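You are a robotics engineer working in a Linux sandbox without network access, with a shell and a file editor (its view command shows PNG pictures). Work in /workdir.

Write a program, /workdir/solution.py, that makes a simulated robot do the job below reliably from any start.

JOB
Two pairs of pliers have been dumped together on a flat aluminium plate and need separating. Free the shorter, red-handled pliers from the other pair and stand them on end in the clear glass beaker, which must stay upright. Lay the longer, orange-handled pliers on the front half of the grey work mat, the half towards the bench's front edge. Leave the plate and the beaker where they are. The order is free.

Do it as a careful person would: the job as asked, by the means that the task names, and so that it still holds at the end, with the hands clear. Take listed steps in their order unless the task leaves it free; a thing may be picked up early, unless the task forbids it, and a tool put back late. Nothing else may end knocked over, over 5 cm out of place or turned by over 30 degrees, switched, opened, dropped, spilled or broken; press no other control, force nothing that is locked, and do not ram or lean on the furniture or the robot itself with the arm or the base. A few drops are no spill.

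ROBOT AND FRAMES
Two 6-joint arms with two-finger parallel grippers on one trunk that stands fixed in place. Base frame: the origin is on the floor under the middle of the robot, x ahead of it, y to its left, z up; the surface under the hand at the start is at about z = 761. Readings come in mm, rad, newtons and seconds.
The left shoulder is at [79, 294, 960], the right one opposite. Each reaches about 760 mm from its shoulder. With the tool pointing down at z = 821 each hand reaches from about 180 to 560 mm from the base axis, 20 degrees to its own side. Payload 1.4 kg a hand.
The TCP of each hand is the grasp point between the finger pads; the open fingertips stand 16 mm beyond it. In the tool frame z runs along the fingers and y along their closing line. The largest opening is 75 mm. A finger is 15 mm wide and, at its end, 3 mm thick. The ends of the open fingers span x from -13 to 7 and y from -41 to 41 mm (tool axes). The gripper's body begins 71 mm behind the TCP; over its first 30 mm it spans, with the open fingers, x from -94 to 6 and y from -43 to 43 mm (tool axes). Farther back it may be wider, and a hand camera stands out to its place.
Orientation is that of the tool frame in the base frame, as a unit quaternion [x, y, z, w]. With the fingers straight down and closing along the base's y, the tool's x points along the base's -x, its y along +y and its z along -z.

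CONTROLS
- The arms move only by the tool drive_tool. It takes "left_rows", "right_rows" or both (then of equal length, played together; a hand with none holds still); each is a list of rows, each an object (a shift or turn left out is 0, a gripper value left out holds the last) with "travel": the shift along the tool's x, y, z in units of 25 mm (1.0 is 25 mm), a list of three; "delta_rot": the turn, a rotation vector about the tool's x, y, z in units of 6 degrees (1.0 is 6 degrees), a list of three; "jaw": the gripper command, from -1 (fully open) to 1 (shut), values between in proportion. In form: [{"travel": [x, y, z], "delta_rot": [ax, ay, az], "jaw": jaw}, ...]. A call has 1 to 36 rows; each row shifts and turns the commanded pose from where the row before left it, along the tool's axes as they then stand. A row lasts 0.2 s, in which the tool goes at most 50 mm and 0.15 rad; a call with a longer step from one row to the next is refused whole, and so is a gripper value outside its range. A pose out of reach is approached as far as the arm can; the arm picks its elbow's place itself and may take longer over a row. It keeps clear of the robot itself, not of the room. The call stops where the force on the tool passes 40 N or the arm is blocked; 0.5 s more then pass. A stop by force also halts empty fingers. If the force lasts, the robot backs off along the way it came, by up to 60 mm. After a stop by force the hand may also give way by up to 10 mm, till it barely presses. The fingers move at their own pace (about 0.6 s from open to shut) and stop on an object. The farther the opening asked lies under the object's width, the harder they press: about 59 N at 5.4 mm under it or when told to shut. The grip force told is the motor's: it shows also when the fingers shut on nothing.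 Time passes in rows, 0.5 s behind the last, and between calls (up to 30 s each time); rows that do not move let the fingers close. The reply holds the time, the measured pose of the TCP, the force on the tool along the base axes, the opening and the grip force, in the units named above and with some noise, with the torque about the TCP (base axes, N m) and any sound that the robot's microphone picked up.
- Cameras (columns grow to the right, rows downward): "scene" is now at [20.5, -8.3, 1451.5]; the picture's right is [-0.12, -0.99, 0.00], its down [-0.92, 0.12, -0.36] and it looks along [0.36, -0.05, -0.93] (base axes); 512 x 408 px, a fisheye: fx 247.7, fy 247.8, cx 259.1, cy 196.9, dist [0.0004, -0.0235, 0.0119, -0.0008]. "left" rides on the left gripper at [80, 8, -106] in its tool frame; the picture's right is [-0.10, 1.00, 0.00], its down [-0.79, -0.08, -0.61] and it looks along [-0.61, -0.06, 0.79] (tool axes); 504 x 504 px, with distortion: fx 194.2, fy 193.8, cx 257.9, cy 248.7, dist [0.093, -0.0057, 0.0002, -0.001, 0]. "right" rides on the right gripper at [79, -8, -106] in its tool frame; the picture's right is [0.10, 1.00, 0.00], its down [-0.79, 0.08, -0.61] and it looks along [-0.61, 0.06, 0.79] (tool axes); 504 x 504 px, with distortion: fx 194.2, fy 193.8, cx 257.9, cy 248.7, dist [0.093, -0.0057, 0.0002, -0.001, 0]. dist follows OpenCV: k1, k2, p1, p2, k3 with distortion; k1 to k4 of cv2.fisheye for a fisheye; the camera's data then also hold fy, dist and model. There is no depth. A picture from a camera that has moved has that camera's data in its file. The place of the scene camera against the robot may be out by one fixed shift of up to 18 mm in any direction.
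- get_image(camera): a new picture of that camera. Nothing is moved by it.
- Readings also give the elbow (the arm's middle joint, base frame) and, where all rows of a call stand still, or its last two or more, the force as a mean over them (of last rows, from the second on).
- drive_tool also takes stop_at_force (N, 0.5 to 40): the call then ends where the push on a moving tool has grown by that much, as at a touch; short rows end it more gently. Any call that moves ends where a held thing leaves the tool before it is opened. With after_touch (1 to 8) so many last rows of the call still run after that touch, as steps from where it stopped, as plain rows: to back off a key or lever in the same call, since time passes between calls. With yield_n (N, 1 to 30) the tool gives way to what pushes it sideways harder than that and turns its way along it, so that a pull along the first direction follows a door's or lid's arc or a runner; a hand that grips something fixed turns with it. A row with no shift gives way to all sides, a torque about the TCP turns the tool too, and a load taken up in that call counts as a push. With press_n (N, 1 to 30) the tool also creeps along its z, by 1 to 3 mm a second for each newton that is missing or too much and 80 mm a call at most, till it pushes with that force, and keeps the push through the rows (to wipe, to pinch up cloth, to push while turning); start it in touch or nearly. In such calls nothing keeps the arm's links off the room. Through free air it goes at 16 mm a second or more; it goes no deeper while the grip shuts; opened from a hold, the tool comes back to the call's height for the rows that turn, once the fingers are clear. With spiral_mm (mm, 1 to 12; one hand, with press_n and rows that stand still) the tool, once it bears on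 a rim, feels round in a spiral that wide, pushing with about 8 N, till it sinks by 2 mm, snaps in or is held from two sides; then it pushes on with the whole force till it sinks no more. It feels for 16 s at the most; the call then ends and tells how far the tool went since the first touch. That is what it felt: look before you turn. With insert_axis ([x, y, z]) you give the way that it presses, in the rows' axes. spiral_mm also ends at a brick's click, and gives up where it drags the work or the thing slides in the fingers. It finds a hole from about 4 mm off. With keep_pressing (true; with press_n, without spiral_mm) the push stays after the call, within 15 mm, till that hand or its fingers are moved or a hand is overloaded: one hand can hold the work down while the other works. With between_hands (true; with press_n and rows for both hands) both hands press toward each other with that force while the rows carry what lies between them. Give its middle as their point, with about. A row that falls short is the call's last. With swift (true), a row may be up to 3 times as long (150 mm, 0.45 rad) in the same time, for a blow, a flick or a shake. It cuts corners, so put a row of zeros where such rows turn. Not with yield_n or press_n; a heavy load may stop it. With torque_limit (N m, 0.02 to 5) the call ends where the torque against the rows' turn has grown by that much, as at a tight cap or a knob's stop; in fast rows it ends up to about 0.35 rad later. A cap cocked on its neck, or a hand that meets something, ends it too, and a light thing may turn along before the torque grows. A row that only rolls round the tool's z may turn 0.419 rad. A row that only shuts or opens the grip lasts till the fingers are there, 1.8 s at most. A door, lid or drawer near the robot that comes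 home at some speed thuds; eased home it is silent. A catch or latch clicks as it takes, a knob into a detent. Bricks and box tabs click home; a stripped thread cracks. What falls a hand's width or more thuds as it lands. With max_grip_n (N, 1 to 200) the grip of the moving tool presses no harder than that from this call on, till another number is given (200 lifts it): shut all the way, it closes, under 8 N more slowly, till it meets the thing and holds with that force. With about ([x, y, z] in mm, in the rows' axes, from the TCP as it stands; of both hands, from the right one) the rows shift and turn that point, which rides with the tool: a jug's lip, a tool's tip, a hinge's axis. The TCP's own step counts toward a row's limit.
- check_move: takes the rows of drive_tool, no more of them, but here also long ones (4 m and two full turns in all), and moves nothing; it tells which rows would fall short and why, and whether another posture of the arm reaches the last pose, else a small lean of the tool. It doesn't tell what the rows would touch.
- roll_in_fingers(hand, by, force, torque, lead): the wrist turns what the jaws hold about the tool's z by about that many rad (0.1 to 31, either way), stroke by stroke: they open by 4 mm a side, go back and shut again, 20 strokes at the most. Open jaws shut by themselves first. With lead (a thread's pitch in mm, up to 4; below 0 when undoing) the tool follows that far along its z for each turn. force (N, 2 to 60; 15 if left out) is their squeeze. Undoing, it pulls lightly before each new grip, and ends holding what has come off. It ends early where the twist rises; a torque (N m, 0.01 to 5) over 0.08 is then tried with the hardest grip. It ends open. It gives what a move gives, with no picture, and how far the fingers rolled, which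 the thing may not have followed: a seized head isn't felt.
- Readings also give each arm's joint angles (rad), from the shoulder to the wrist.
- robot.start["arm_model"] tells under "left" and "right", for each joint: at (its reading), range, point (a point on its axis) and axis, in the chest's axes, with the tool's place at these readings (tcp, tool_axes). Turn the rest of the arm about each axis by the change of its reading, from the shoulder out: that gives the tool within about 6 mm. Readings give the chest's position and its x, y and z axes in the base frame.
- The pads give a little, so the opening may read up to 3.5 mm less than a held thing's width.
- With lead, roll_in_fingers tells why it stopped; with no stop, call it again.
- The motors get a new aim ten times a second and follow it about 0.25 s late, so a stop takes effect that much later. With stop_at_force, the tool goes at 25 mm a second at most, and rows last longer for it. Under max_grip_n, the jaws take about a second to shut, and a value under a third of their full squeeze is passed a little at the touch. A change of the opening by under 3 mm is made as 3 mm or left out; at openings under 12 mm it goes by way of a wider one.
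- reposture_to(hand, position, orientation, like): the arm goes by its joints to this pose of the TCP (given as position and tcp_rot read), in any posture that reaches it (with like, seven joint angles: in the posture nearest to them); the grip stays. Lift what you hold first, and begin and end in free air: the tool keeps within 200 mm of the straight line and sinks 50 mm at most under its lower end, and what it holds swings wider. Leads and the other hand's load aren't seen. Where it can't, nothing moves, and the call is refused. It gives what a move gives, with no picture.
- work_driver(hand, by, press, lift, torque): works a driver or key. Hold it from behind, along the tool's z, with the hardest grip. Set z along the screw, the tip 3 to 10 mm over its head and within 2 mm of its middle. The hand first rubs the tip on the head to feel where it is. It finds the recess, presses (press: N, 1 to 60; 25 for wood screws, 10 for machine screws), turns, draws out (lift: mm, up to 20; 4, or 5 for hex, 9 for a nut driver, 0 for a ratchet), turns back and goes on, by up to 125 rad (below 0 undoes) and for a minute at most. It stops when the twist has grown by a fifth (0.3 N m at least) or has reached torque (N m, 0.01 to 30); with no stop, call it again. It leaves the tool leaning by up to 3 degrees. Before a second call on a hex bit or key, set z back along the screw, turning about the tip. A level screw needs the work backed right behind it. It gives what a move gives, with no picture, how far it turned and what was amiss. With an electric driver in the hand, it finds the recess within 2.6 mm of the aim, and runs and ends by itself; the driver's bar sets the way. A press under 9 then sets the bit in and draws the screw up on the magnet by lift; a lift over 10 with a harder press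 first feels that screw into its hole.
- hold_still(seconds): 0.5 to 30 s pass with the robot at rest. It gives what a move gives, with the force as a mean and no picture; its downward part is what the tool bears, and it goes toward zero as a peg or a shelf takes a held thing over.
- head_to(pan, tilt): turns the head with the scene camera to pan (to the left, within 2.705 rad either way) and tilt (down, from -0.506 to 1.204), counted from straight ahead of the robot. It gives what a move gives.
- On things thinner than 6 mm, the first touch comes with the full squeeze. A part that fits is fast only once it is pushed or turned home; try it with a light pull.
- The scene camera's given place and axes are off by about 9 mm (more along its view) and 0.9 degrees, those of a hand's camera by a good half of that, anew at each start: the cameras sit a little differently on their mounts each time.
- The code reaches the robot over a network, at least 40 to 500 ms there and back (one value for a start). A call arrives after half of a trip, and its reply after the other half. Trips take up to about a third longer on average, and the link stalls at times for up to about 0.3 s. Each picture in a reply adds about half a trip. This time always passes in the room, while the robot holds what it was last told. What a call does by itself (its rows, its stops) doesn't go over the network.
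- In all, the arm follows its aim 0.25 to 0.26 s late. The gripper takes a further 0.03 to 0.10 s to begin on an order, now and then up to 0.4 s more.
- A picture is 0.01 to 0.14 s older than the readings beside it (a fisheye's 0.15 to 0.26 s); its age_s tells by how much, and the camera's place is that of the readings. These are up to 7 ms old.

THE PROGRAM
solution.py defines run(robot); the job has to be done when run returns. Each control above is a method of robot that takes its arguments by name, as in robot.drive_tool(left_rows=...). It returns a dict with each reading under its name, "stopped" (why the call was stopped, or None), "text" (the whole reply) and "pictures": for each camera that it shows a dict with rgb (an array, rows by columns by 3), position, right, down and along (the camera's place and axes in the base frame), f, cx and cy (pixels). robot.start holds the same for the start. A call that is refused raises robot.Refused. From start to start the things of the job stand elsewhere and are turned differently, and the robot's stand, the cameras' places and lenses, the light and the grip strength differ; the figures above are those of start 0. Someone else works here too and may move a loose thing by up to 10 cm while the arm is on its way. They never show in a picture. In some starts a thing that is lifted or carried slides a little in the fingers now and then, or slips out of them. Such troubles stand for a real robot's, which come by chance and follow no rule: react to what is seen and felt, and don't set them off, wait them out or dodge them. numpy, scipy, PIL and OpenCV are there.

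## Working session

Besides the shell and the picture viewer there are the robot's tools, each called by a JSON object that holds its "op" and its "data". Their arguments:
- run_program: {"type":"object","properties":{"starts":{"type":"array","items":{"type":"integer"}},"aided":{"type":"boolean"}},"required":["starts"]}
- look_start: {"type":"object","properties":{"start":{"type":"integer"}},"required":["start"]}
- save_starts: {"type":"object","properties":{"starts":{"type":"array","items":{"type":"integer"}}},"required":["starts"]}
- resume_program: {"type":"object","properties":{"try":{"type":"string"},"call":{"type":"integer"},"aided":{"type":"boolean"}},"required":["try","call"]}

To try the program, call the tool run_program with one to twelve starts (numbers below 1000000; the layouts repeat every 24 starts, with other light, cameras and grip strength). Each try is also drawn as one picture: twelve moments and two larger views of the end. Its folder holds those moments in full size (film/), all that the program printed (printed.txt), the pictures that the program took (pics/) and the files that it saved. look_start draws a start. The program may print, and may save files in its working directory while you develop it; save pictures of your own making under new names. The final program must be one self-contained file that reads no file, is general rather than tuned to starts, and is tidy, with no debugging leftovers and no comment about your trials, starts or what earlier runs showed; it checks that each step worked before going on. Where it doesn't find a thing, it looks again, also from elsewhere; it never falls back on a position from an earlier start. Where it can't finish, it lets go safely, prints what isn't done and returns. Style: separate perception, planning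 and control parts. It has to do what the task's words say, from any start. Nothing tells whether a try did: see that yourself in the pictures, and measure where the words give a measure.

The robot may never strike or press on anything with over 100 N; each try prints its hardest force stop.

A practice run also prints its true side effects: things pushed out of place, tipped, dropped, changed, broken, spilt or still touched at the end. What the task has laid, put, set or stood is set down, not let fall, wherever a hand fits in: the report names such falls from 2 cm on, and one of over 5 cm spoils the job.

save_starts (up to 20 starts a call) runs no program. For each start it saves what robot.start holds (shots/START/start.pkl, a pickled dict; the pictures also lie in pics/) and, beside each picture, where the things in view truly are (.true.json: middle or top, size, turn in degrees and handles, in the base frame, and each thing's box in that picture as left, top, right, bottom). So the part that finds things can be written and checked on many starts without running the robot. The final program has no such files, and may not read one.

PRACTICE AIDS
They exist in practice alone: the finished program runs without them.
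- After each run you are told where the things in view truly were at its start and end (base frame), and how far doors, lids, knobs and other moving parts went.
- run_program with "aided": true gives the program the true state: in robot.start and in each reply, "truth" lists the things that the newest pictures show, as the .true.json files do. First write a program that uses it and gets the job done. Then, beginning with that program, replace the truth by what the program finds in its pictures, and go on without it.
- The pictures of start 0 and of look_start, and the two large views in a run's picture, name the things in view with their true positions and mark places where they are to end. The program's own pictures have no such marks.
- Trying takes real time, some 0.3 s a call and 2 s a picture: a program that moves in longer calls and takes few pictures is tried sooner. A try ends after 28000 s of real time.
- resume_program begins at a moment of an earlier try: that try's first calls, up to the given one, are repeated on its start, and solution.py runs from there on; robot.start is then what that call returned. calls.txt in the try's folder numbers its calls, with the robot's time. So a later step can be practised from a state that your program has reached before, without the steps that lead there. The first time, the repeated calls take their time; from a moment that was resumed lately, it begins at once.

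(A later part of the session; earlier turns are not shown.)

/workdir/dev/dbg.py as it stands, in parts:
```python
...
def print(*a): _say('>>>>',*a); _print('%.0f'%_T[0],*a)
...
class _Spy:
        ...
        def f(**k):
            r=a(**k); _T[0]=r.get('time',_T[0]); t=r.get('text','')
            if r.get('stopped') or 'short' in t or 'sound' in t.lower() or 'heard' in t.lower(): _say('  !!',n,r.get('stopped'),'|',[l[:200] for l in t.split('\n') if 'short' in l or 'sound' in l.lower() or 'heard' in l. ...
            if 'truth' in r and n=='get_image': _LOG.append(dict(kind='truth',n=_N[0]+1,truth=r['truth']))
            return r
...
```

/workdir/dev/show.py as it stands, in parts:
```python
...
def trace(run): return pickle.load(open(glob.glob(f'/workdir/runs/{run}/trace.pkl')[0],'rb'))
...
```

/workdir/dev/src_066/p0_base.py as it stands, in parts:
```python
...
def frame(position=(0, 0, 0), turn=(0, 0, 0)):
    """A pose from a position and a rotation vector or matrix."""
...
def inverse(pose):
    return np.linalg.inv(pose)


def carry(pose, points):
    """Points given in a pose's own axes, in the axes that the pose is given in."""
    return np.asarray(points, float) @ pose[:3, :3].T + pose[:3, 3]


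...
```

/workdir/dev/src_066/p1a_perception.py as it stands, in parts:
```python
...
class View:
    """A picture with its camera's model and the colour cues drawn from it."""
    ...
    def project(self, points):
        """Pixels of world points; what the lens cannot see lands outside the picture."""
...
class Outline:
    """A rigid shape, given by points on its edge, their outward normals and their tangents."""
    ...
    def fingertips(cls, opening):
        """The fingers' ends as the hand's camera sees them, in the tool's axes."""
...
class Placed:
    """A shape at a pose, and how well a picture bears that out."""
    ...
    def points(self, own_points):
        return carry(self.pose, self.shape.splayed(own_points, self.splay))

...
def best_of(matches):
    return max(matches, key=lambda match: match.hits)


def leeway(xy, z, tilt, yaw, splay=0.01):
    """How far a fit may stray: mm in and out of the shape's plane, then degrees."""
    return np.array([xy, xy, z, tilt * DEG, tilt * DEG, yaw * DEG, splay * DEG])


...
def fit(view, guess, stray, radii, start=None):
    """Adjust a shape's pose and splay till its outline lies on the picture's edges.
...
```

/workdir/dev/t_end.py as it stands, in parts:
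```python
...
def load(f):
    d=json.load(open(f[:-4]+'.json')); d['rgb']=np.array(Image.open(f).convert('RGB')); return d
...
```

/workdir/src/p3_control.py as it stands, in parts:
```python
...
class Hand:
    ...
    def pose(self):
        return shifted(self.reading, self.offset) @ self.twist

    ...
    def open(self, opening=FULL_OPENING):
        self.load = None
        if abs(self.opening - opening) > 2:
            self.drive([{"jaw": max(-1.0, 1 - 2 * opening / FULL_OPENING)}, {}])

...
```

```bash
cd /workdir && cat src/p2_planning.py
```

```text
# ============================================================================
# Planning
# ============================================================================

GRIP_DEPTH = {"handles": 7.5, "joint": 6.0, "head": 6.0}  # of the fingertips under the pair's middle
HOVER = 100.0        # height over a thing from which the hand first looks at it
SKIM = 20.0          # height at which the fingers clear a pair that lies flat
WIDE_SPLAY = 4 * DEG  # handles that are splayed further are shut before they are gripped
INBOARD = 120.0      # how far behind the bench's front edge a load is best kept
FAIR = 0.2           # a rating that will do

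# Where along a pair it may be gripped, and by how many degrees the fingers' slanted back
# edges may be tipped toward it; each with the best rating that such a grip can earn.
GRIP_PLACES = {
    (RED, "handles"): ((12, 2.0), (4, 0.9), (-6, 0.6), (30, 0.5), (-22, 0.4), (46, 0.3), (-36, 0.3)),
    (RED, "joint"): ((82, 0.6),),
    (RED, "head"): ((96, 0.9), (106, 0.5)),
    (ORANGE, "handles"): ((50, 2.0), (30, 0.95), (66, 0.9), (8, 0.6), (82, 0.3), (-15, 0.2)),
    (ORANGE, "head"): ((88, 0.9), (95, 0.6)),
}
GRIP_TILTS = {
    RED: ((25, 2.0), (30, 2.0), (20, 0.95), (12, 0.9), (0, 0.9), (-10, 0.5), (-22, 0.3)),
    ORANGE: ((12, 2.0), (24, 2.0), (0, 0.9), (-10, 0.5), (-22, 0.3), (35, 0.25)),
}

# The parts by which a pair may be carried, and how firmly it hangs in the fingers by each.
FIRMNESS = {RED: {"handles": 1.0, "joint": 0.5, "head": 0.5}, ORANGE: {"handles": 1.0}}

# By how many degrees a pair may be set down with one handle first, and the best rating for that.
LAY_ROLLS = ((0, 2.0), (8, 0.95), (15, 0.85))

# Balls (x, y, z, radius) in the tool's axes that cover one finger and the gripper's body.
FINGER_BALLS = np.array([(0, 1, 12, 6), (-5, 6, -15, 10), (-5, 16, -50, 12),
                         (-40, 8, -25, 10), (-45, 14, -55, 12), (-85, 8, -62, 12)], float)
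BODY_BALLS = np.array([(x, y, -85, 20) for x in (-12, -44, -76) for y in (-26, 26)]
                      + [(-44, 0, -120, 38), (-44, 0, -165, 40), (80, 0, -106, 28), (35, 0, -120, 22)])

# The robot's own beam and chest, each by the x of its front and the z of its top.
TRUNK = np.array([(165.0, 853.0), (70.0, 1000.0)])


def angle_about(axis, start, end):
    """The turn about an axis that brings one direction nearest to another."""
    start, end = (v - (v @ axis)[..., None] * axis for v in (start, end))
    return np.arctan2(np.cross(start, end) @ axis, (start * end).sum(-1))


class Arm:
    """The kinematics of one arm, for many poses at a time."""

    JOINTS = [0, 1, 3, 4, 5, 6]
    HARMLESS = np.array([0, 0, 0, 0, 0, 0.08])  # by how much each joint may fall short

    def __init__(self, start, side):
        model = start["arm_model"][side]
        chest = frame(start["chest position"], np.transpose(start["chest axes"]))
        self.zero = np.array(model["at"])[self.JOINTS]
        self.low, self.high = np.array(model["range"])[self.JOINTS].T
        self.points = carry(chest, np.array(model["point"])[self.JOINTS])
        self.axes = unit(np.array(model["axis"])[self.JOINTS] @ chest[:3, :3].T)
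        self.home = chest @ frame(model["tcp"], Rotation.from_matrix(
            np.transpose(model["tool_axes"])).as_matrix())
        self.wrist = self.points[5] + self.axes[5] * ((self.points[4] - self.points[5]) @ self.axes[5])

        # Balls that cover the forearm and the wrist's motor, and the joint that carries each.
        elbow, hinge = self.points[2:4]
        motor = self.wrist + 60 * unit(self.points[4] - self.wrist)
        self.balls = np.vstack([np.linspace(elbow, hinge, 6), motor, motor + (hinge - self.wrist) * 0.6])
        self.radii = np.array([45, 42, 40, 40, 40, 45, 40, 34])
        self.carriers = [2] * 6 + [3] * 2

    def _swing(self, joint, angles):
        poses = np.tile(np.eye(4), (len(angles), 1, 1))
        poses[:, :3, :3] = Rotation.from_rotvec(angles[:, None] * self.axes[joint]).as_matrix()
        poses[:, :3, 3] = self.points[joint] - poses[:, :3, :3] @ self.points[joint]
        return poses

    def forward(self, joints):
        """The tool's poses, and the centres of the arm's balls."""
        swings = (self._swing(joint, angles) for joint, angles in enumerate((joints - self.zero).T))
        motions = list(itertools.accumulate(swings, np.matmul))
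        centres = [motions[joint][:, :3, :3] @ ball + motions[joint][:, :3, 3]
                   for joint, ball in zip(self.carriers, self.balls)]
        return motions[-1] @ self.home, np.stack(centres, axis=1)

    def solve(self, poses):
        """The joint angles for tool poses, and how far they stay from the arm's limits."""
        base, pitch, yaw, roll = self.axes[[0, 1, 4, 5]]
        shoulder, elbow, hinge = self.points[1:4]
        motion = poses @ inverse(self.home)
        wrist = motion[:, :3, :3] @ self.wrist + motion[:, :3, 3]
        pan = angle_about(base, self.wrist - self.points[0], wrist - self.points[0])
        motion = self._swing(0, -pan) @ motion

        pointing = motion[:, :3, :3] @ roll
        at_home = angle_about(yaw, pitch, roll)
        sway = np.sign(at_home) * np.arccos(np.clip(pointing @ pitch, -1, 1)) - at_home
        swayed = self._swing(4, sway)[:, :3, :3]
        dip = angle_about(pitch, swayed @ roll, pointing)
        dipped = self._swing(1, dip)[:, :3, :3]
        spin = angle_about(roll, yaw, np.swapaxes(dipped @ swayed, 1, 2) @ motion[:, :3, :3] @ yaw)

        goal = motion[:, :3, :3] @ self.wrist + motion[:, :3, 3] + dipped @ (hinge - self.wrist)
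        upper, fore, span = (np.linalg.norm(np.cross(v, pitch), axis=-1)
                             for v in (elbow - shoulder, hinge - elbow, goal - shoulder))
        bend = np.arccos(np.clip((span ** 2 - upper ** 2 - fore ** 2) / (2 * upper * fore), -1, 1))
        at_home = angle_about(pitch, elbow - shoulder, hinge - elbow)
        flex = np.sign(at_home) * bend - at_home
        flexed = self._swing(2, flex)[:, :3, :3] @ (hinge - elbow) + elbow
        lift = angle_about(pitch, flexed - shoulder, goal - shoulder)

        signs = np.sign(self.axes[1:4] @ pitch)
        joints = self.zero + np.column_stack(
            [pan, signs[0] * lift, signs[1] * flex, signs[2] * (dip - lift - flex), sway, spin])
        middle = (self.low + self.high) / 2
        joints = middle + (joints - middle + np.pi) % (2 * np.pi) - np.pi
        margin = (np.minimum(joints - self.low, self.high - joints) + self.HARMLESS).min(1)
        return joints, np.minimum(margin, (bend - 0.25) / 2)

    def within_limits(self, poses):
        """The nearest poses that the joints allow, keeping the place rather than the turn."""
        allowed = np.array(poses)
        for _ in range(2):
            allowed[:, :3, 3] = np.array(poses)[:, :3, 3]
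            joints = self.solve(allowed)[0]
            limited = np.clip(joints, self.low + 0.035, self.high - 0.035)
            beyond = (limited != joints).any(1)
            allowed[beyond] = self.forward(limited)[0][beyond]
        return allowed


def grips_on(pair, part):
    """Ways to grip a pair, each with the tool's pose and the best rating that it can earn.

    The fingers lie square on the handles, but stay level on the narrow parts. With facing 1
    the hand's camera is on the side of the head, with -1 on that of the handles; only from
    there does it see the handles while the fingers are over the narrow parts.
    """
    facings = (1, -1) if part == "handles" else (-1,)
    for (place, by_place), facing, (tilt, by_tilt) in itertools.product(
            GRIP_PLACES[pair.shape, part], facings, GRIP_TILTS[pair.shape]):
        seat = frame((place, 0, 0))
        if part != "handles":
            seat = inverse(pair.pose) @ level_frame(*carry(pair.pose, (place, 0, 0)), yaw_of(pair.pose))
        pose = frame(turn=np.diag([facing, -facing, -1.0])) @ frame(turn=(0, tilt * DEG, 0))
        ends = carry(pose, FINGER_END)
        shift = (-ends[:, 0].mean(), 0, -GRIP_DEPTH[part] - ends[:, 2].min())
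        yield (place, facing), seat @ shifted(pose, shift), min(by_place, by_tilt)


def rods_beside(pairs, tool):
    """Where points of these pairs lie on the closing line, and how deep inside a finger's outline."""
    rods = np.vstack([np.empty((0, 3))] + [pair.points(pair.shape.rods) for pair in pairs])
    x, y, z = carry(inverse(tool), rods).T
    (front, _, end), (back, _, _) = FINGER_END
    return y, np.min([front - x, end - z, (x - back + end - z) / np.sqrt(2)], axis=0)


def finger_places(pair, others, tool, width):
    """Rating, opening and sideways shift with which the fingers best get down beside a width.

    Another pair must not be caught as they shut, be it by one finger deep beside it or by
    both. Where it lies deep it is better missed, but a finger that lands on it is low enough.
    """
    out = width / 2 + np.arange(2, 24, 0.5)
    own, own_depth = rods_beside([pair], tool)
    other, depth = rods_beside(others, tool)
    ratings, swept = [], []
    for side in (1, -1):
        met = (side * np.r_[own[own_depth > -8], other[depth > least]] for least in (-8, 0))
        clear, landing = (np.abs(rods - out[:, None]).min(1, initial=30)
                          - Pliers.HALF_THICKNESS - FINGER_THICKNESS / 2 for rods in met)
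        ratings.append(np.maximum(soft_cap((clear - 1) / 3), 0.4 * soft_cap((landing - 1) / 3)))
        in_the_way = (side * other > width / 2 - 5) & (side * other < out[:, None])
        swept.append(np.where(in_the_way, depth, -20).max(1, initial=-20))
    free = (np.maximum.outer(*swept) < 3.5) * np.interp(np.minimum.outer(*swept), [-7, -3], [1, 0.1])
    openings, shifts = out[:, None] + out - FINGER_THICKNESS, (out[:, None] - out) / 2
    fitting = (openings <= min(width + 30, FULL_OPENING)) & (np.abs(shifts) <= 9)
    rating = np.minimum.outer(*ratings) * free * fitting
    best = np.unravel_index(np.argmax(rating - 0.001 * np.abs(shifts)), rating.shape)
    return rating[best], openings[best], shifts[best]


def footing(tool, opening, plate):
    """The best rating for fingers that must reach the bench; the plate may hold one of them up."""
    sides = np.linspace(-1, 1, 5) * (opening / 2 + 7)
    ends = carry(tool, np.vstack([FINGER_END * (1.5, 1, 1) + (0, side, 0) for side in sides]))
    return np.interp((ground_under(ends, plate) - ends[:, 2]).max(), [5, 7], [2, 0.1])


def held_width(load):
    """The width of what lies between the fingers."""
    return load.shape.width(inverse(load.pose)[0, 3], load.splay)


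def centred(load):
    """A load as it sits once the fingers have shut on it."""
    middle = carry(load.pose, (inverse(load.pose)[0, 3], 0, 0))
    return Placed(load.shape, shifted(load.pose, (0, -middle[1], 0)))


def upright_dip(load):
    """How far the fingers point down while the red pliers in them hang head down."""
    return np.arcsin(load.pose[2, 0])


def overhang(load):
    """How far the red pliers' tip stands out to the side of the hand's camera."""
    return carry(load.pose, (RED.tip, 0, 0))[0]


def stand_off(load):
    """How much farther back a long overhang puts the hand, to keep the rim in its picture."""
    return np.clip(1.5 * (overhang(load) - 105), 0, 45)


def at_beaker(mouth, load, shift, dip=None):
    """The tool's pose with the red pliers' tip at a shift from the beaker's mouth.

    The mouth's x points away from the hand. A dip turns the hand's camera toward the rim.
    """
    lean = 0 if dip is None else dip - upright_dip(load)
    swing = frame(RED.tip * UP, (0, lean, 0)) @ frame(-RED.tip * UP)
    return mouth @ frame(shift) @ swing @ head_down(0) @ inverse(load.pose)


def first_look(mouth, load, side=0):
    """Where the hand first looks past the red pliers at the rim, straight on or from a side."""
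    back = 50 + 15 * abs(side) + stand_off(load) / 3
    return at_beaker(mouth, load, (-back, 45 * side, 42), 37 * DEG)


def last_look(mouth, load, side=0):
    """Where it looks again before they go in."""
    back = 40 + 5 * abs(side) + stand_off(load)
    return at_beaker(mouth, load, (-back, 22 * side, 22 + 5 * abs(side)), 30 * DEG)


def park_pose(side, x=255, y=410, z=1035, yaw=225 * DEG):
    """A pose with the fingers down, out on the hand's own side, clear of the scene camera's view."""
    sign = 1 if side == "left" else -1
    return level_frame(x, sign * y, z, sign * yaw) @ frame(turn=(np.pi, 0, 0))


def staged(poses):
    """Where the hand waits before it comes in low, from the robot's side, to lay a thing down."""
    return shifted(poses, (-45, 0, 55))


def on_front_half(pair, mat):
    x, y, _ = carry(inverse(mat), pair.footprint).T
    return x.min() > -MAT_SIZE[0] / 2 - 6 and x.max() < 6 and np.abs(y).max() < MAT_SIZE[1] / 2


def piled(scene):
    """Whether the red pliers lie on the orange ones."""
    return len(scene.lying) == 2 and over(scene.lying[ORANGE], scene.lying[RED])[1::3].any()


def over_pile(scene, tool):
    """Whether the fingers, at this pose, have the lower pair of a pile under them."""
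    return piled(scene) and cKDTree(scene.lying[ORANGE].footprint).query(tool[:3, 3])[0] < 55


def astride(pair, scene):
    """Whether the beaker stands between a pair's handles, so that they must not be shut."""
    if scene.rim is None:
        return False
    x, y, _ = carry(inverse(pair.pose), scene.rim[:3, 3])
    return pair.shape.end - RIM_RADIUS < x < pair.shape.collar and abs(y) < 20


def resting_height(pair, scene):
    """The height of a pair's middle if it lies flat on one surface, else None."""
    ground = ground_under(pair.footprint, scene.plate)
    propped = abs(pair.pose[2, 0]) > np.sin(8 * DEG)
    if propped or piled(scene) or np.mean(ground == np.median(ground)) < 0.8:
        return None
    return np.median(ground) + 7.5


def among_things(pair, scene):
    """Whether a pair lies so close to other things that it may be propped up on one."""
    feet = scene.clutter[np.abs(scene.clutter[:, 2] - BENCH_Z - 12) < 5]
    return cKDTree(feet[:, :2]).query(pair.footprint[:, :2])[0].min() < 40


def hand_balls(opening=FULL_OPENING):
    finger = FINGER_BALLS + (0, opening / 2, 0, 0)
    return np.vstack([finger, finger * (1, -1, 1, 1), BODY_BALLS])


def loaded_balls(hand):
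    """The balls of a hand as it is now, with those of its load."""
    points = np.empty((0, 3)) if hand.load is None else hand.load.footprint
    return np.vstack([hand_balls(hand.opening), np.column_stack([points, np.full(len(points), 6)])])


def soft_cap(rating):
    return np.minimum(rating, 0.9 + 0.1 * rating)


@dataclass
class Attempt:
    """What a step does, in which way, and at which pose of the pliers or the beaker."""

    kind: str
    way: object
    pose: np.ndarray


@dataclass
class Grip:
    """A hand's pose on a pair, and the opening with which it gets there."""

    hand: object
    attempt: Attempt
    pose: np.ndarray
    opening: float
    rating: float


class Planner:
    """Chooses grips, resting places and routes in one surveyed scene.

    Choices are rated by their tightest margin: 1 is comfortable, 0 is no margin at all.
    """

    def __init__(self, scene, hands, misses):
        self.scene, self.hands, self.misses = scene, hands, misses
        beaker = [] if scene.rim is None else [beaker_points(scene.rim, scene.red_stands)]
        self.without_beaker = cKDTree(scene.clutter)
        self.everything = cKDTree(np.vstack([scene.clutter] + beaker))
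        self.round_load = {}  # the same with the other pair, for each pair that may be carried
        for pliers in (RED, ORANGE):
            others = [pair.footprint for pair in scene.lying.values() if pair.shape is not pliers]
            self.round_load[pliers] = cKDTree(np.vstack([self.everything.data, *others]))
        self.known_spots = {}

    def trust(self, kind, way, poses, distance=15, angle=8 * DEG):
        """The best rating that is left to a step at each pose, given the like ones that have failed."""
        left = np.ones(len(poses))
        for miss in self.misses:
            alike = ((np.linalg.norm(poses[:, :3, 3] - miss.pose[:3, 3], axis=1) < distance)
                     & (poses[:, :3, 0] @ miss.pose[:3, 0] > np.cos(angle)) & (miss.kind == kind))
            left[alike] *= 0.4 if miss.way == way else 0.7
        return np.where(left < 1, left, 2.0)

    def room(self, hand, joints, balls, obstacles, floor=-np.inf):
        """The least free space round the arm's and the tool's balls, per set of joint angles."""
        poses, on_arm = hand.arm.forward(joints)
        centres = balls[:, :3] @ np.swapaxes(poses[:, :3, :3], 1, 2) + poses[:, None, :3, 3]
        centres = np.concatenate([centres, on_arm], axis=1)
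        from_trunk = np.linalg.norm(np.maximum(centres[..., None, ::2] - TRUNK, 0), axis=-1).min(-1)
        centres = centres + hand.offset
        from_things = np.minimum(obstacles.query(centres, distance_upper_bound=85)[0], 85)
        distance = np.min([from_trunk, from_things, centres[..., 2] - floor], axis=0)
        return (distance - np.r_[balls[:, 3], hand.arm.radii]).min(1)

    def rate(self, hand, stages, balls, obstacles, rating, bar):
        """Lower the ratings of choices by how well the hand takes up their poses in all stages."""
        rating = np.array(rating, float)
        for with_room in (False, True):
            for poses in stages:
                alive = np.flatnonzero(rating > bar)
                if not len(alive):
                    return rating
                joints, margin = hand.arm.solve(shifted(poses[alive], -hand.offset))
                if with_room:
                    share = (self.room(hand, joints, balls, obstacles) - 2) / 23
                else:
                    share = margin / 0.2
                rating[alive] = np.minimum(rating[alive], soft_cap(share))
        return rating

    def reach(self, hand, tools, opening, rating, bar=0.0):
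        """The same for coming down from above to these poses with open fingers."""
        stages = [tools, shifted(tools, HOVER * UP)]
        return self.rate(hand, stages, hand_balls(opening), self.everything, rating, bar)

    def lookout(self, hand, tool):
        """Where a hand first looks down on a grip; while its place is unsure, it needs more room."""
        poses = np.array([shifted(tool, (-back, 0, HOVER)) for back in (0, 20, 40)])
        return poses[self.rate(hand, [poses], hand_balls(), self.everything, [2, 0.8, 0.6], 0).argmax()]

    def parking(self, hand):
        """Where a hand waits during a survey; a load stays low over the bench if there is room."""
        for y in (410, 500) if hand.load else ():
            low = park_pose(hand.side, self.scene.front_edge + INBOARD, y, 920, 270 * DEG)
            if self.rate(hand, [low[None]], loaded_balls(hand), self.everything, [1], 0)[0] > 0.7:
                return low
        return shifted(park_pose(hand.side), hand.offset)

    def exposure(self, hand, paths):
        """How far each path of joint angles takes the load up, and toward the bench's front edge."""
        tools = hand.arm.forward(np.vstack(paths))[0]
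        middles = tools[:, :3] @ np.r_[hand.load.footprint.mean(0), 1] + hand.offset
        x, _, z = middles.T.reshape(3, len(paths), -1)
        return z.max(1) + 4 * np.maximum(self.scene.front_edge + INBOARD - x, 0).mean(1)

    def route(self, hand, goal):
        """Poses, as the arm reads them, that lead to a goal clear of all things; or None."""
        arm = hand.arm
        ends = arm.solve(np.array([hand.reading, shifted(goal, -hand.offset)]))[0]
        ends = np.clip(ends, arm.low, arm.high)
        balls, share = loaded_balls(hand), np.linspace(0, 1, 31)

        def room(joints):
            return self.room(hand, joints, balls, self.everything, floor=PLATE_Z + 15)

        first, last = np.minimum(room(ends) - 3, 30)
        needed = np.interp(share, [0, 0.4, 0.6, 1], [first, 30, 30, last])
        scatter = np.random.default_rng(0).normal(size=(400, 6)) * np.linspace(0, 0.6, 400)[:, None]
        vias = np.clip(ends.mean(0) + scatter, arm.low + 0.1, arm.high - 0.1)
        paths = np.clip([CubicSpline([0, 0.5, 1], [ends[0], via, ends[1]])(share) for via in vias],
                        arm.low, arm.high)
        if hand.load is not None:
            paths = paths[np.argsort(100 * np.linalg.norm(scatter, axis=1) + self.exposure(hand, paths))]
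        best, best_slack = None, -12
        for joints in paths:
            slack = (room(joints) - needed).min()
            if slack > best_slack:
                best, best_slack = joints, slack
            if slack >= 0:
                break
        if best is None:
            return None
        return arm.forward(CubicSpline(share, best)(np.linspace(0, 1, 200)))[0]

    def stand(self, hand, load, bar=0.0):
        """Rating, and the beaker's mouth as turned for the hand."""
        if self.scene.rim is None:
            return 0.0, None
        azimuths = np.arange(-180, 180, 7.5) * DEG
        mouths = np.array([level_frame(*self.scene.rim[:3, 3], azimuth) for azimuth in azimuths])
        bottoms = at_beaker(mouths, load, -BEAKER_DEPTH * UP)
        over_rim = carry(bottoms[0], [*FINGER_END, (-45, 0, -17)])[:, 2].min() - RIM_Z
        rim_shows = min(overhang(load), 135 - overhang(load))  # neither behind the fingers nor cut off
        ceiling = soft_cap(min((over_rim - 2) / 8, (upright_dip(load) - 0.1) / 0.2, rim_shows / 10))
        stages = [bottoms, first_look(mouths, load), last_look(mouths, load),
                  at_beaker(mouths, load, 20 * UP), bottoms @ frame((0, 0, -60))]
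        ratings = np.minimum(self.trust("stand", hand.side, mouths), ceiling)
        ratings = self.rate(hand, stages, hand_balls(), self.without_beaker, ratings, bar)
        return ratings.max(), mouths[ratings.argmax()]

    def spots(self, pliers, area, size, yaws, flat_things):
        """Poses of the pliers inside a rectangle, rated by their distance from edges and things."""
        cell, border = 4.0, 8.0
        half = np.array(size) / 2 + border
        x, y = np.meshgrid(*(np.arange(-h, h + 1, cell) for h in half), indexing="ij")
        ground = carry(area, np.stack([x, y, 0 * x], -1))
        ground[..., 2] = BENCH_Z + 2
        things = cKDTree(np.vstack([self.round_load[pliers].data, *flat_things]))
        from_things = np.minimum(things.query(ground, distance_upper_bound=60)[0], 60)
        from_edges = np.minimum(half[0] - np.abs(x), half[1] - np.abs(y)) - border
        free = soft_cap(np.minimum((from_things - 3) / 13, (from_edges + 3) / 16))
        places = np.random.default_rng(0).permutation(np.column_stack([x[free > 0], y[free > 0]]))
        poses, ratings = [], []
        for yaw in np.asarray(yaws) * DEG:
            fitting, rating = places, np.full(len(places), 2.0)
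            for point in carry(level_frame(0, 0, 0, yaw), pliers.footprint[::-1])[:, :2]:
                cells = (fitting + point + half).T / cell
                rating = np.minimum(rating, ndimage.map_coordinates(free, cells, order=1))
                fitting, rating = fitting[rating > 0.05], rating[rating > 0.05]
            for index in np.argsort(-np.minimum(rating, 1), kind="stable")[:150]:
                poses.append(area @ level_frame(*fitting[index], Pliers.HALF_THICKNESS + 1, yaw))
                ratings.append(rating[index])
        return np.reshape(poses, (-1, 4, 4)), np.array(ratings)

    @cached_property
    def mat_spots(self):
        """Resting places for the orange pliers on the mat's front half."""
        front_half = self.scene.mat @ frame((-MAT_SIZE[0] / 4, 0, 0))
        return self.spots(ORANGE, front_half, (MAT_SIZE[0] / 2, MAT_SIZE[1] - 50), range(0, 360, 4), [])

    def bench_spots(self, pliers):
        """Places on the bench before the mat; best are those from which a hand can finish."""
        if pliers not in self.known_spots:
            plate = self.scene.plate
            scales = () if plate is None else np.linspace(0, 1, 12)
            covered = [carry(plate, PLATE.points * scale) for scale in scales]
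            area = level_frame(340, -20, BENCH_Z)
            poses, ratings = self.spots(pliers, area, (240, 880), range(0, 360, 15), covered)
            ratings = np.minimum(ratings, 0.3 + 0.7 * (poses[:, 0, 3] - self.scene.front_edge) / INBOARD)
            way, grip, _ = next(grips_on(Placed(pliers, frame()), "handles"))
            load = Placed(pliers, inverse(grip))
            best = ratings / 10
            for hand in self.hands:
                untried = self.trust("handles", (hand.side, way), poses, 80, 40 * DEG)
                onward = np.minimum(np.minimum(ratings, untried), self.finish(hand, load))
                best = np.maximum(best, self.reach(hand, poses @ grip, FULL_OPENING, onward))
            self.known_spots[pliers] = poses, best
        return self.known_spots[pliers]

    def lay(self, hand, load, spots, bar=0.0):
        """Rating and pose for setting the load down on the best of these resting places."""
        flat, ratings = spots
        ratings = np.minimum(ratings, self.trust("lay", hand.side, flat))
        best = (0.0, None)
        for roll, ceiling in LAY_ROLLS if len(flat) else ():
            toward_robot = Rotation.from_rotvec(np.outer(np.sign(flat[:, 0, 1]), (roll * DEG, 0, 0)))
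            poses = shifted(flat, 22 * np.sin(roll * DEG) * UP)
            poses[:, :3, :3] = flat[:, :3, :3] @ toward_robot.as_matrix()
            tools = poses @ inverse(load.pose)
            stages = [tools, shifted(tools, SKIM * UP), staged(tools)]
            balls, obstacles = hand_balls(held_width(load) + 10), self.round_load[load.shape]
            rating = self.rate(hand, stages, balls, obstacles, np.minimum(ratings, ceiling), bar)
            if rating.max() > bar:
                best, bar = (rating.max(), poses[rating.argmax()]), rating.max() + 0.03
        return best

    def finish(self, hand, load, bar=0.0):
        """The rating for bringing a load to where it belongs."""
        if load.shape is RED:
            return self.stand(hand, load, bar)[0]
        return self.lay(hand, load, self.mat_spots, bar)[0]

    def put_aside(self, hand, load, bar=0.0):
        """The rating for laying a load on the bench."""
        return self.lay(hand, load, self.bench_spots(load.shape), bar)[0]

    def best_grip(self, hands, pair, part, sequel=None):
        """The best grip on a part of a pair, or None; sequel(hand, load, bar) rates what follows."""
        others = [other for other in self.scene.lying.values() if other.shape is not pair.shape]
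        best, bar = None, 0.03
        for way, grip, ceiling in grips_on(pair, part):
            load = pair.at(inverse(grip))
            play, opening, shift = finger_places(pair, others, pair.pose @ grip, held_width(load))
            grip = grip @ frame((0, shift, 0))
            ceiling = min(ceiling, play, footing(pair.pose @ grip, opening, self.scene.plate))
            for hand in hands:
                rating = np.minimum(self.trust(part, (hand.side, way), pair.pose[None]), ceiling)
                rating = self.reach(hand, pair.pose @ grip[None], opening, rating, bar)[0]
                if sequel and rating > bar:
                    rating = min(rating, sequel(hand, centred(load), bar))
                if rating > bar:
                    best = Grip(hand, Attempt(part, (hand.side, way), pair.pose), grip, opening, rating)
                    bar = rating + 0.03
        return best

    def squeeze(self, hands, pair):
        """The best grip for just shutting a pair, or None."""
        grips = filter(None, [self.best_grip(hands, pair, part) for part in ("handles", "head")])
        return max(grips, key=lambda grip: grip.rating, default=None)

    def choose(self, hands, pair):
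        """A grip that serves to the end, or else the best one for putting the pair aside."""
        def worth(grip):
            return grip.rating * FIRMNESS[pair.shape][grip.attempt.kind] if grip else 0

        if astride(pair, self.scene):
            return self.best_grip(hands, pair, "joint", self.put_aside)
        grips = [self.best_grip(hands, pair, "handles", self.finish)]
        if worth(grips[0]) < FAIR:
            grips += [self.best_grip(hands, pair, part, self.put_aside) for part in FIRMNESS[pair.shape]]
        return max(grips, key=worth)
```

```bash
cd /workdir && for d in runs/077_start* runs/04[04]_start* runs/039_start* runs/03[125]_start*; do [ -f $d/trace.txt ] && echo "$(basename $d) $(grep -m1 '  shut' $d/trace.txt | sed -E 's/.*fingers//')"; done | awk '{printf "%s | ", $0; if (NR%4==0) print ""}' | sed -E 's/ +/ /g' | cut -c1-220
cat > dev/t_fing.py <<'EOF'
import sys,pickle,numpy as np,cv2
sys.path.insert(0,'/workdir')
src=''.join(open(f'/workdir/src/{n}.py').read() for n in ('p0_base','p1a_perception','p1b_survey','p1c_hand','p2_planning','p3_control'))
exec(src)
d=pickle.load(open(sys.argv[1]+'/trace.pkl','rb'))
looks=[l for l in d['log'] if l['kind']=='look'][:4]
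out=[]
for l in looks:
    v=View(l['pic']); 
    st=d['start']; side=l['side']
    r=frame(st[side+'_position'],Rotation.from_quat(st[side+'_tcp_rot']).as_matrix())
    mount=inverse(r)@View(st['pictures'][side]).pose
    reading=v.pose@inverse(mount)
    guess=Placed(Outline.fingertips(l['opening']),reading)
    starts=[reading@frame((0.8*up,s,0.6*up)) for up in (-10,0,10) for s in (-15,-10,-5,0,5)]
    ms=[fit(v,guess,leeway(8,8,.01,.01),(6,4,2,2),s) for s in starts]
    print(l['n'],sorted({(m.hits,m.visible,tuple(carry(inverse(reading),m.pose[:3,3]).round(0))) for m in ms},reverse=True)[:3], l['shifts'][-1:] )
    m=best_of(ms)
    im=cv2.resize(v.rgb[...,::-1].copy(),None,fx=3,fy=3,interpolation=cv2.INTER_CUBIC)
    for p in v.project(m.points(m.shape.points)): cv2.circle(im,tuple(((p+.5)*3-.5).round().astype(int)),2,(0,255,0),-1)
    for p in v.project(guess.points(m.shape.points)): cv2.circle(im,tuple(((p+.5)*3-.5).round().astype(int)),1,(255,0,255),-1)
    out.append(im[3*150:3*400,3*130:3*390])
cv2.imwrite('/workdir/dev/a.png',np.vstack([np.hstack(out[:2]),np.hstack(out[2:4])]))
EOF
python3 dev/t_fing.py runs/077_start160
```

```text
077_start132 4 [ 5.3 -0.4 -15.6] | 077_start136 4 [ 7.5 3.4 -6.7] | 077_start146 4 [ 4.6 2.1 -11.5] | 077_start155 4 [ 0.5 4.5 -4. ] | 
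077_start156 3 [ 6.9 -3.7 -15.9] | 077_start160 3 [ -4.2 -11.9 -0. ] | 077_start161 4 [ 7.8 -2.4 -10.8] | 077_start165 4 [-0.6 9.4 -6.4] | 
040_start82 4 [-7.3 -5.9 2.1] | 040_start83 4 [-2.7 -1.2 1.1] | 040_start84 4 [ 5.4 1.3 -0.8] | 040_start85 4 [ 5.8 0. -6.3] | 
040_start86 4 [ 3.1 -1.4 4.7] | 040_start87 4 [-2.6 2.4 1.9] | 040_start88 3 [-0.7 -1. 3.5] | 040_start89 4 [-1.2 1.5 0.8] | 
040_start90 4 [-5.4 -6.7 2.4] | 040_start91 4 [-9. -2.5 7.5] | 040_start92 4 [-4.4 -1.1 -6.7] | 040_start93 4 [ 0.1 -2.8 -2.7] | 
044_start44 4 [ 7.4 -1.2 -5.8] | 044_start59 4 [ 0.2 -2.1 -4.2] | 044_start74 4 [ 6.4 -1.5 -5.8] | 044_start86 4 [ 3.1 -1.4 5. ] | 
044_start88 4 [-0.8 -1. 3.7] | 044_start89 4 [-1.2 1.6 0.8] | 044_start91 4 [-9. -2.4 7.5] | 044_start93 4 [ 0.1 -2.8 -2.6] | 
039_start31 4 [-8.5 0. 2.1] | 039_start55 4 [ 2.2 -2.3 2. ] | 039_start72 4 [ 5.1 -0.1 -2.4] | 039_start73 4 [ 3.5 3.3 -3.3] | 
039_start74 4 [ 6.3 -1.5 -5.7] | 039_start75 4 [-10.3 1.9 -1.7] | 039_start76 4 [-1.4 -1.2 3.9] | 039_start77 4 [-1.8 1. -4.8] | 
039_start78 4 [ 5. -5.1 -11.3] | 039_start79 4 [ 1.1 4.6 -2. ] | 039_start80 4 [ 1.6 -0.6 -3.9] | 039_start81 4 [-1.9 -8.5 3.9] | 
031_start48 4 [-0.6 -4.1 -3.1] | 031_start49 4 [ 3.5 -1.8 -2.6] | 031_start50 4 [ 3. 2.7 -4.5] | 031_start51 4 [ 7. -0.5 -4.3] | 
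031_start52 4 [ 4.2 0.1 -16. ] | 031_start53 4 [-2.7 -3.4 -3.4] | 031_start54 4 [0.5 7.9 1.1] | 031_start55 4 [ 2.2 -2.3 2. ] | 
031_start56 4 [-0.1 -0.8 -7.2] | 031_start57 4 [-4.5 1.1 -3.4] | 031_start58 4 [-6.5 -1.2 -5.2] | 031_start59 4 [ 0.3 -2.2 -4.1] | 
032_start60 4 [ 4.4 -2.9 -9. ] | 032_start61 4 [ 5.4 -7. 2.4] | 032_start62 4 [ 1.6 -1.5 -2.9] | 032_start63 4 [ 1.6 2.4 -9.9] | 
032_start64 4 [-7.5 2.6 3.7] | 032_start65 4 [-1.2 1. -8.1] | 032_start66 4 [ 1.3 2.3 -6.8] | 032_start67 4 [-10.9 1.5 4.9] | 
032_start68 4 [ 6. -4.6 -7.3] | 032_start69 4 [-2.4 1.8 -3.7] | 032_start70 4 [-2.4 -0.5 1.6] | 032_start71 4 [ 1. -0.1 -4.1] | 
035_start13 4 [-1. 3.8 -3. ] | 035_start15 4 [-6. 0.5 1.8] | 035_start24 4 [-4.7 0.5 0.9] | 035_start30 4 [-1.7 3.6 -3.2] | 
035_start31 4 [-8.6 0.1 2.4] | 035_start34 4 [ 2. 2.8 -5.8] | 035_start35 4 [ 0.6 1. -3.7] | 035_start44 4 [ 7.3 -1.2 -5.7] | 
035_start55 4 [ 2.2 -2.3 2. ] | 035_start60 4 [ 4.4 -2.9 -9. ] | 035_start63 4 [ 1.7 2.4 -10. ] | 035_start69 4 [-2.4 1.8 -3.8] | 
4 [(33, 46, (np.float64(-4.0), np.float64(-12.0), np.float64(-0.0))), (29, 46, (np.float64(-4.0), np.float64(-12.0), np.float64(-1.0))), (26, 46, (np.float64(-8.0), np.float64(-15.0), np.float64(6.0)))] []
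5 [(31, 46, (np.float64(-4.0), np.float64(-12.0), np.float64(0.0))), (30, 46, (np.float64(-6.0), np.float64(-13.0), np.float64(2.0))), (29, 46, (np.float64(-4.0), np.float64(-12.0), np.float64(-0.0)))] []
6 [(24, 46, (np.float64(-4.0), np.float64(-12.0), np.float64(-1.0))), (21, 46, (np.float64(-1.0), np.float64(-9.0), np.float64(-6.0))), (21, 46, (np.float64(-3.0), np.float64(-11.0), np.float64(-2.0)))] []
7 [(33, 46, (np.float64(-4.0), np.float64(-12.0), np.float64(-1.0))), (32, 46, (np.float64(-4.0), np.float64(-12.0), np.float64(-1.0))), (31, 46, (np.float64(-4.0), np.float64(-12.0), np.float64(-1.0)))] []
```

View /workdir/dev/a.png

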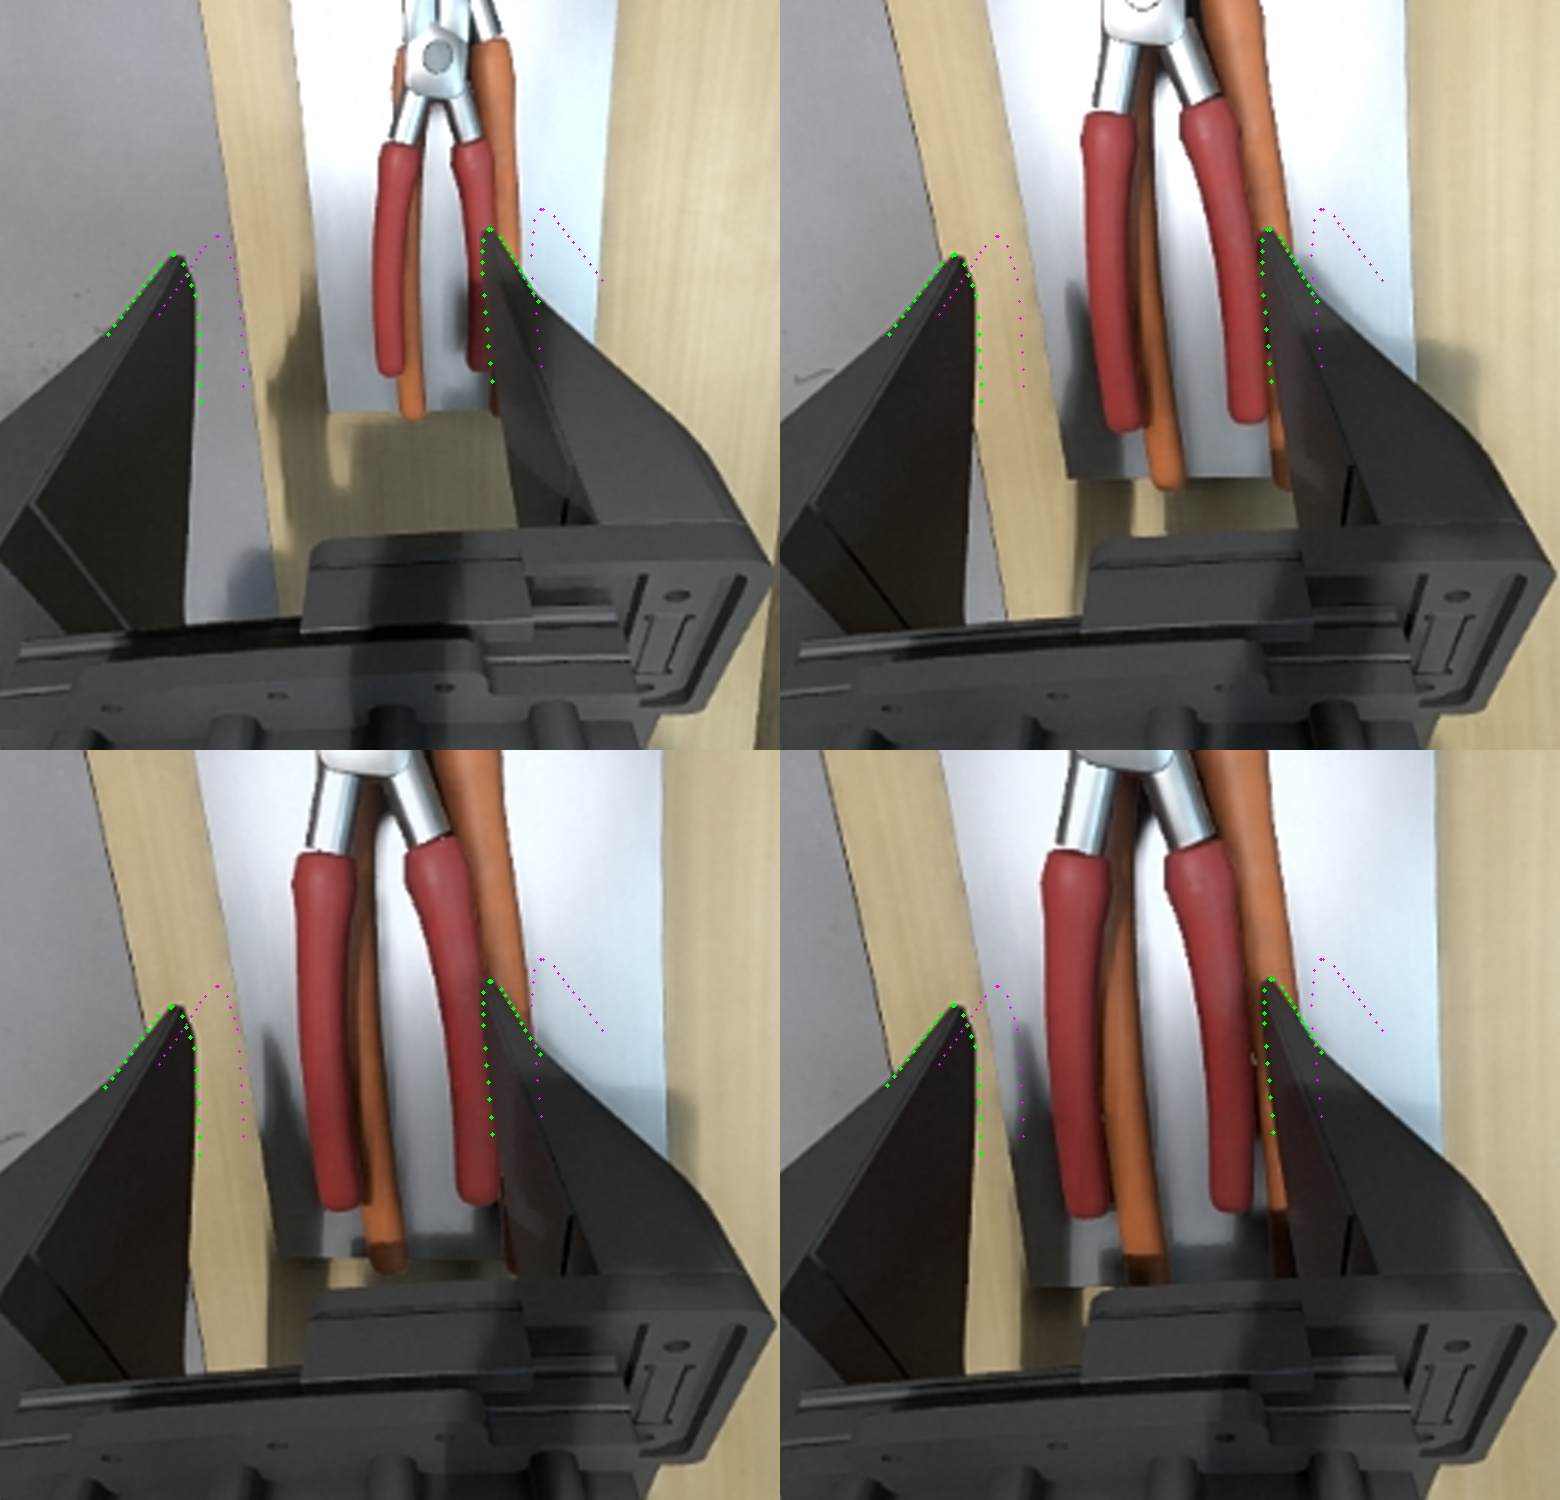

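```bash
cd /workdir
ls runs/*/trace.pkl | wc -l; nproc
cat > dev/t_fing2.py <<'EOF'
import sys,pickle,glob,numpy as np,cv2
from multiprocessing import Pool
src=''.join(open(f'/workdir/src/{n}.py').read() for n in ('p0_base','p1a_perception','p1b_survey','p1c_hand','p2_planning','p3_control'))
exec(src)
cv2.setNumThreads(1)
def one(f):
    try: d=pickle.load(open(f,'rb'))
    except Exception: return []
    out=[]; st=d['start']; cnt={}
    for l in d['log']:
        if l['kind']!='look' or l['opening']<73 or l.get('load'): continue
        side=l['side']; cnt[side]=cnt.get(side,0)+1
        if cnt[side]>6: continue
        try:
            v=View(l['pic'])
            r=frame(st[side+'_position'],Rotation.from_quat(st[side+'_tcp_rot']).as_matrix())
            mount=inverse(r)@View(st['pictures'][side]).pose
        except Exception: return out
        reading=v.pose@inverse(mount)
        guess=Placed(Outline.fingertips(l['opening']),reading)
        res={}
        for up in (-10,0,10):
            for s in (-10,-5,0,5,10):
                m=fit(v,guess,leeway(8,8,.01,.01),(6,4,2,2),reading@frame((0.8*up,s,0.6*up)))
                res[up,s]=(m.hits,carry(inverse(reading),m.pose[:3,3]))
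        out.append((f.split('/')[-2],side,cnt[side],res))
    return out
if __name__=='__main__':
    fs=[f for f in sorted(glob.glob('/workdir/runs/0*/trace.pkl')) if f.split('/')[-2][:3] in ('031','032','039','040','077')]
    with Pool(4) as p: R=sum(p.map(one,fs,1),[])
    pickle.dump(R,open('/workdir/dev/fing.pkl','wb')); print(len(R))
EOF
OMP_NUM_THREADS=1 timeout 500 python3 dev/t_fing2.py
python3 - <<'EOF'
import pickle,numpy as np,collections
R=pickle.load(open('/workdir/dev/fing.pkl','rb'))
G=collections.defaultdict(list)
for run,side,k,res in R:
    wide=max(res.values(),key=lambda r:r[0]); nar=max([v for (u,s),v in res.items() if abs(s)<6],key=lambda r:r[0])
    G[run,side].append((wide,nar))
rows=[]
for key,L in G.items():
    top=sorted([w for w,n in L],key=lambda r:-r[0])[:3]; ref=np.median([t[1] for t in top],0)
    for w,n in L: rows.append((w[0],np.abs(w[1]-ref).max(),abs(w[1]-ref)[1],n[0],np.abs(n[1]-ref).max()))
    if L[0][1][0]<34 or min(w[0] for w,n in L[:4])<30: print(key,ref.round(1),[(w[0],n[0],round(float(np.abs(w[1]-ref).max()),1)) for w,n in L])
rows=np.array(rows)
for lo,hi in((0,20),(20,24),(24,28),(28,31),(31,34),(34,38),(38,50)):
    r=rows[(rows[:,0]>=lo)&(rows[:,0]<hi)]
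    if len(r): print(lo,hi,len(r),'err med %.1f max %.1f ymax %.1f'%(np.median(r[:,1]),r[:,1].max(),r[:,2].max()))
print('wide better by>2',(rows[:,0]-rows[:,3]>2).sum(),len(rows))
EOF
```

```text
185
2
376
('032_start70', 'right') [ 2.2 -0.9 -5.2] [(40, 39, 0.8), (31, 29, 0.0), (26, 26, 0.4), (25, 25, 8.1)]
('039_start79', 'right') [ 0.8  0.6 -9.9] [(40, 40, 0.9), (34, 34, 0.0), (29, 29, 0.8), (28, 28, 5.5)]
('040_start91', 'right') [-8.4  0.7  3. ] [(29, 27, 1.8), (41, 41, 0.0), (41, 41, 0.8), (33, 33, 0.4), (36, 36, 0.8), (35, 35, 0.3)]
('040_start93', 'right') [-1.5 -0.6 -3.1] [(35, 35, 0.0), (42, 42, 1.0), (40, 40, 0.5), (25, 25, 1.7), (25, 25, 0.2), (27, 27, 0.2)]
('077_start156', 'left') [  6.8  -3.8 -15.6] [(27, 27, 10.0), (36, 36, 0.2), (37, 37, 0.0), (37, 37, 0.9), (43, 43, 0.2), (36, 36, 0.1)]
('077_start160', 'left') [ -4.1 -12.   -0.3] [(33, 24, 0.3), (29, 22, 0.2), (21, 21, 2.0), (33, 19, 0.6), (40, 40, 0.1), (42, 11, 0.1)]
('077_start161', 'right') [  2.8  -0.7 -10.4] [(31, 30, 0.1), (33, 33, 0.4), (34, 34, 0.1), (22, 22, 11.8), (35, 35, 0.0), (38, 36, 0.3)]
20 24 2 err med 6.9 max 11.8 ymax 4.8
24 28 11 err med 1.7 max 10.0 ymax 3.2
28 31 10 err med 1.6 max 5.5 ymax 2.0
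31 34 13 err med 0.6 max 4.9 ymax 1.0
34 38 41 err med 0.5 max 4.0 ymax 1.1
38 50 299 err med 0.2 max 27.0 ymax 8.0
wide better by>2 24 376
```

```bash
cd /workdir && python3 - <<'EOF'
import pickle,numpy as np,collections
R=pickle.load(open('/workdir/dev/fing.pkl','rb'))
G=collections.defaultdict(list)
for run,side,k,res in R:
    wide=max(res.values(),key=lambda r:r[0]); nar=max([v for (u,s),v in res.items() if abs(s)<6],key=lambda r:r[0])
    G[run,side].append((wide,nar))
for key,L in G.items():
    top=sorted([w for w,n in L],key=lambda r:-r[0])[:3]; ref=np.median([t[1] for t in top],0)
    if max(np.abs(w[1]-ref).max() for w,n in L if w[0]>=28)>2.5: print(key,ref.round(1),[(w[0],w[1].round().tolist()) for w,n in L])
print(np.percentile([np.abs(np.median([w[1] for w,n in L],0)) for L in G.values()],[50,90,100],axis=0).round(1), len(G))
EOF
```

```text
('031_start55', 'right') [ 0.1 -1.  -0.4] [(43, [0.0, -1.0, -0.0]), (36, [1.0, -1.0, -2.0]), (30, [1.0, -1.0, -3.0]), (34, [-0.0, 0.0, 3.0])]
('031_start57', 'left') [-4.7  1.3 -2.4] [(41, [-4.0, 1.0, -5.0]), (42, [-5.0, 1.0, -3.0]), (46, [-5.0, 1.0, -2.0]), (44, [-5.0, 1.0, -2.0]), (33, [-4.0, 1.0, -3.0]), (42, [-22.0, 8.0, 25.0])]
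('031_start58', 'left') [-6.6 -1.1 -4.4] [(41, [-6.0, -1.0, -7.0]), (45, [-7.0, -1.0, -4.0]), (41, [-6.0, -1.0, -5.0]), (43, [-7.0, -1.0, -5.0]), (43, [-7.0, -1.0, -4.0]), (43, [-6.0, -1.0, -5.0])]
('032_start62', 'left') [ 1.6 -1.5 -2.9] [(44, [2.0, -2.0, -3.0]), (43, [2.0, -1.0, -3.0]), (44, [2.0, -1.0, -3.0]), (44, [2.0, -1.0, -3.0]), (36, [2.0, -1.0, -7.0]), (26, [2.0, -1.0, -7.0])]
('039_start55', 'right') [ 0.8 -1.  -2.5] [(42, [0.0, -1.0, -1.0]), (36, [1.0, -1.0, -3.0]), (31, [1.0, -1.0, -3.0]), (31, [-0.0, -0.0, 2.0])]
('039_start79', 'right') [ 0.8  0.6 -9.9] [(40, [0.0, 1.0, -9.0]), (34, [1.0, 1.0, -10.0]), (29, [1.0, 0.0, -11.0]), (28, [-2.0, 3.0, -4.0])]
('040_start88', 'left') [-0.7 -1.   3.6] [(40, [-1.0, -1.0, 4.0]), (40, [-1.0, -1.0, 4.0]), (40, [-1.0, -1.0, 4.0]), (33, [-2.0, -1.0, 7.0]), (41, [-1.0, -1.0, 4.0]), (40, [-1.0, -1.0, 4.0])]
('040_start92', 'left') [-4.5 -0.9 -5.3] [(41, [-4.0, -1.0, -7.0]), (44, [-5.0, -1.0, -5.0]), (44, [-5.0, -1.0, -5.0]), (43, [-4.0, -1.0, -7.0]), (45, [-5.0, -1.0, -6.0]), (30, [-4.0, -1.0, -8.0])]
('040_start93', 'left') [ 0.  -2.6 -2.3] [(41, [0.0, -3.0, -5.0]), (44, [0.0, -3.0, -2.0]), (46, [0.0, -3.0, -2.0]), (41, [0.0, -3.0, -3.0]), (43, [-0.0, -3.0, -2.0]), (43, [-0.0, -3.0, -2.0])]
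('077_start132', 'left') [  5.2  -0.3 -15.1] [(37, [5.0, -0.0, -16.0]), (37, [5.0, -0.0, -16.0]), (37, [5.0, -0.0, -16.0]), (37, [5.0, -0.0, -16.0]), (39, [5.0, -0.0, -15.0]), (42, [-12.0, 8.0, 12.0])]
[[ 3.   1.6  3.8]
 [ 7.5  5.6 10.2]
 [10.9 11.9 16.2]] 65
```

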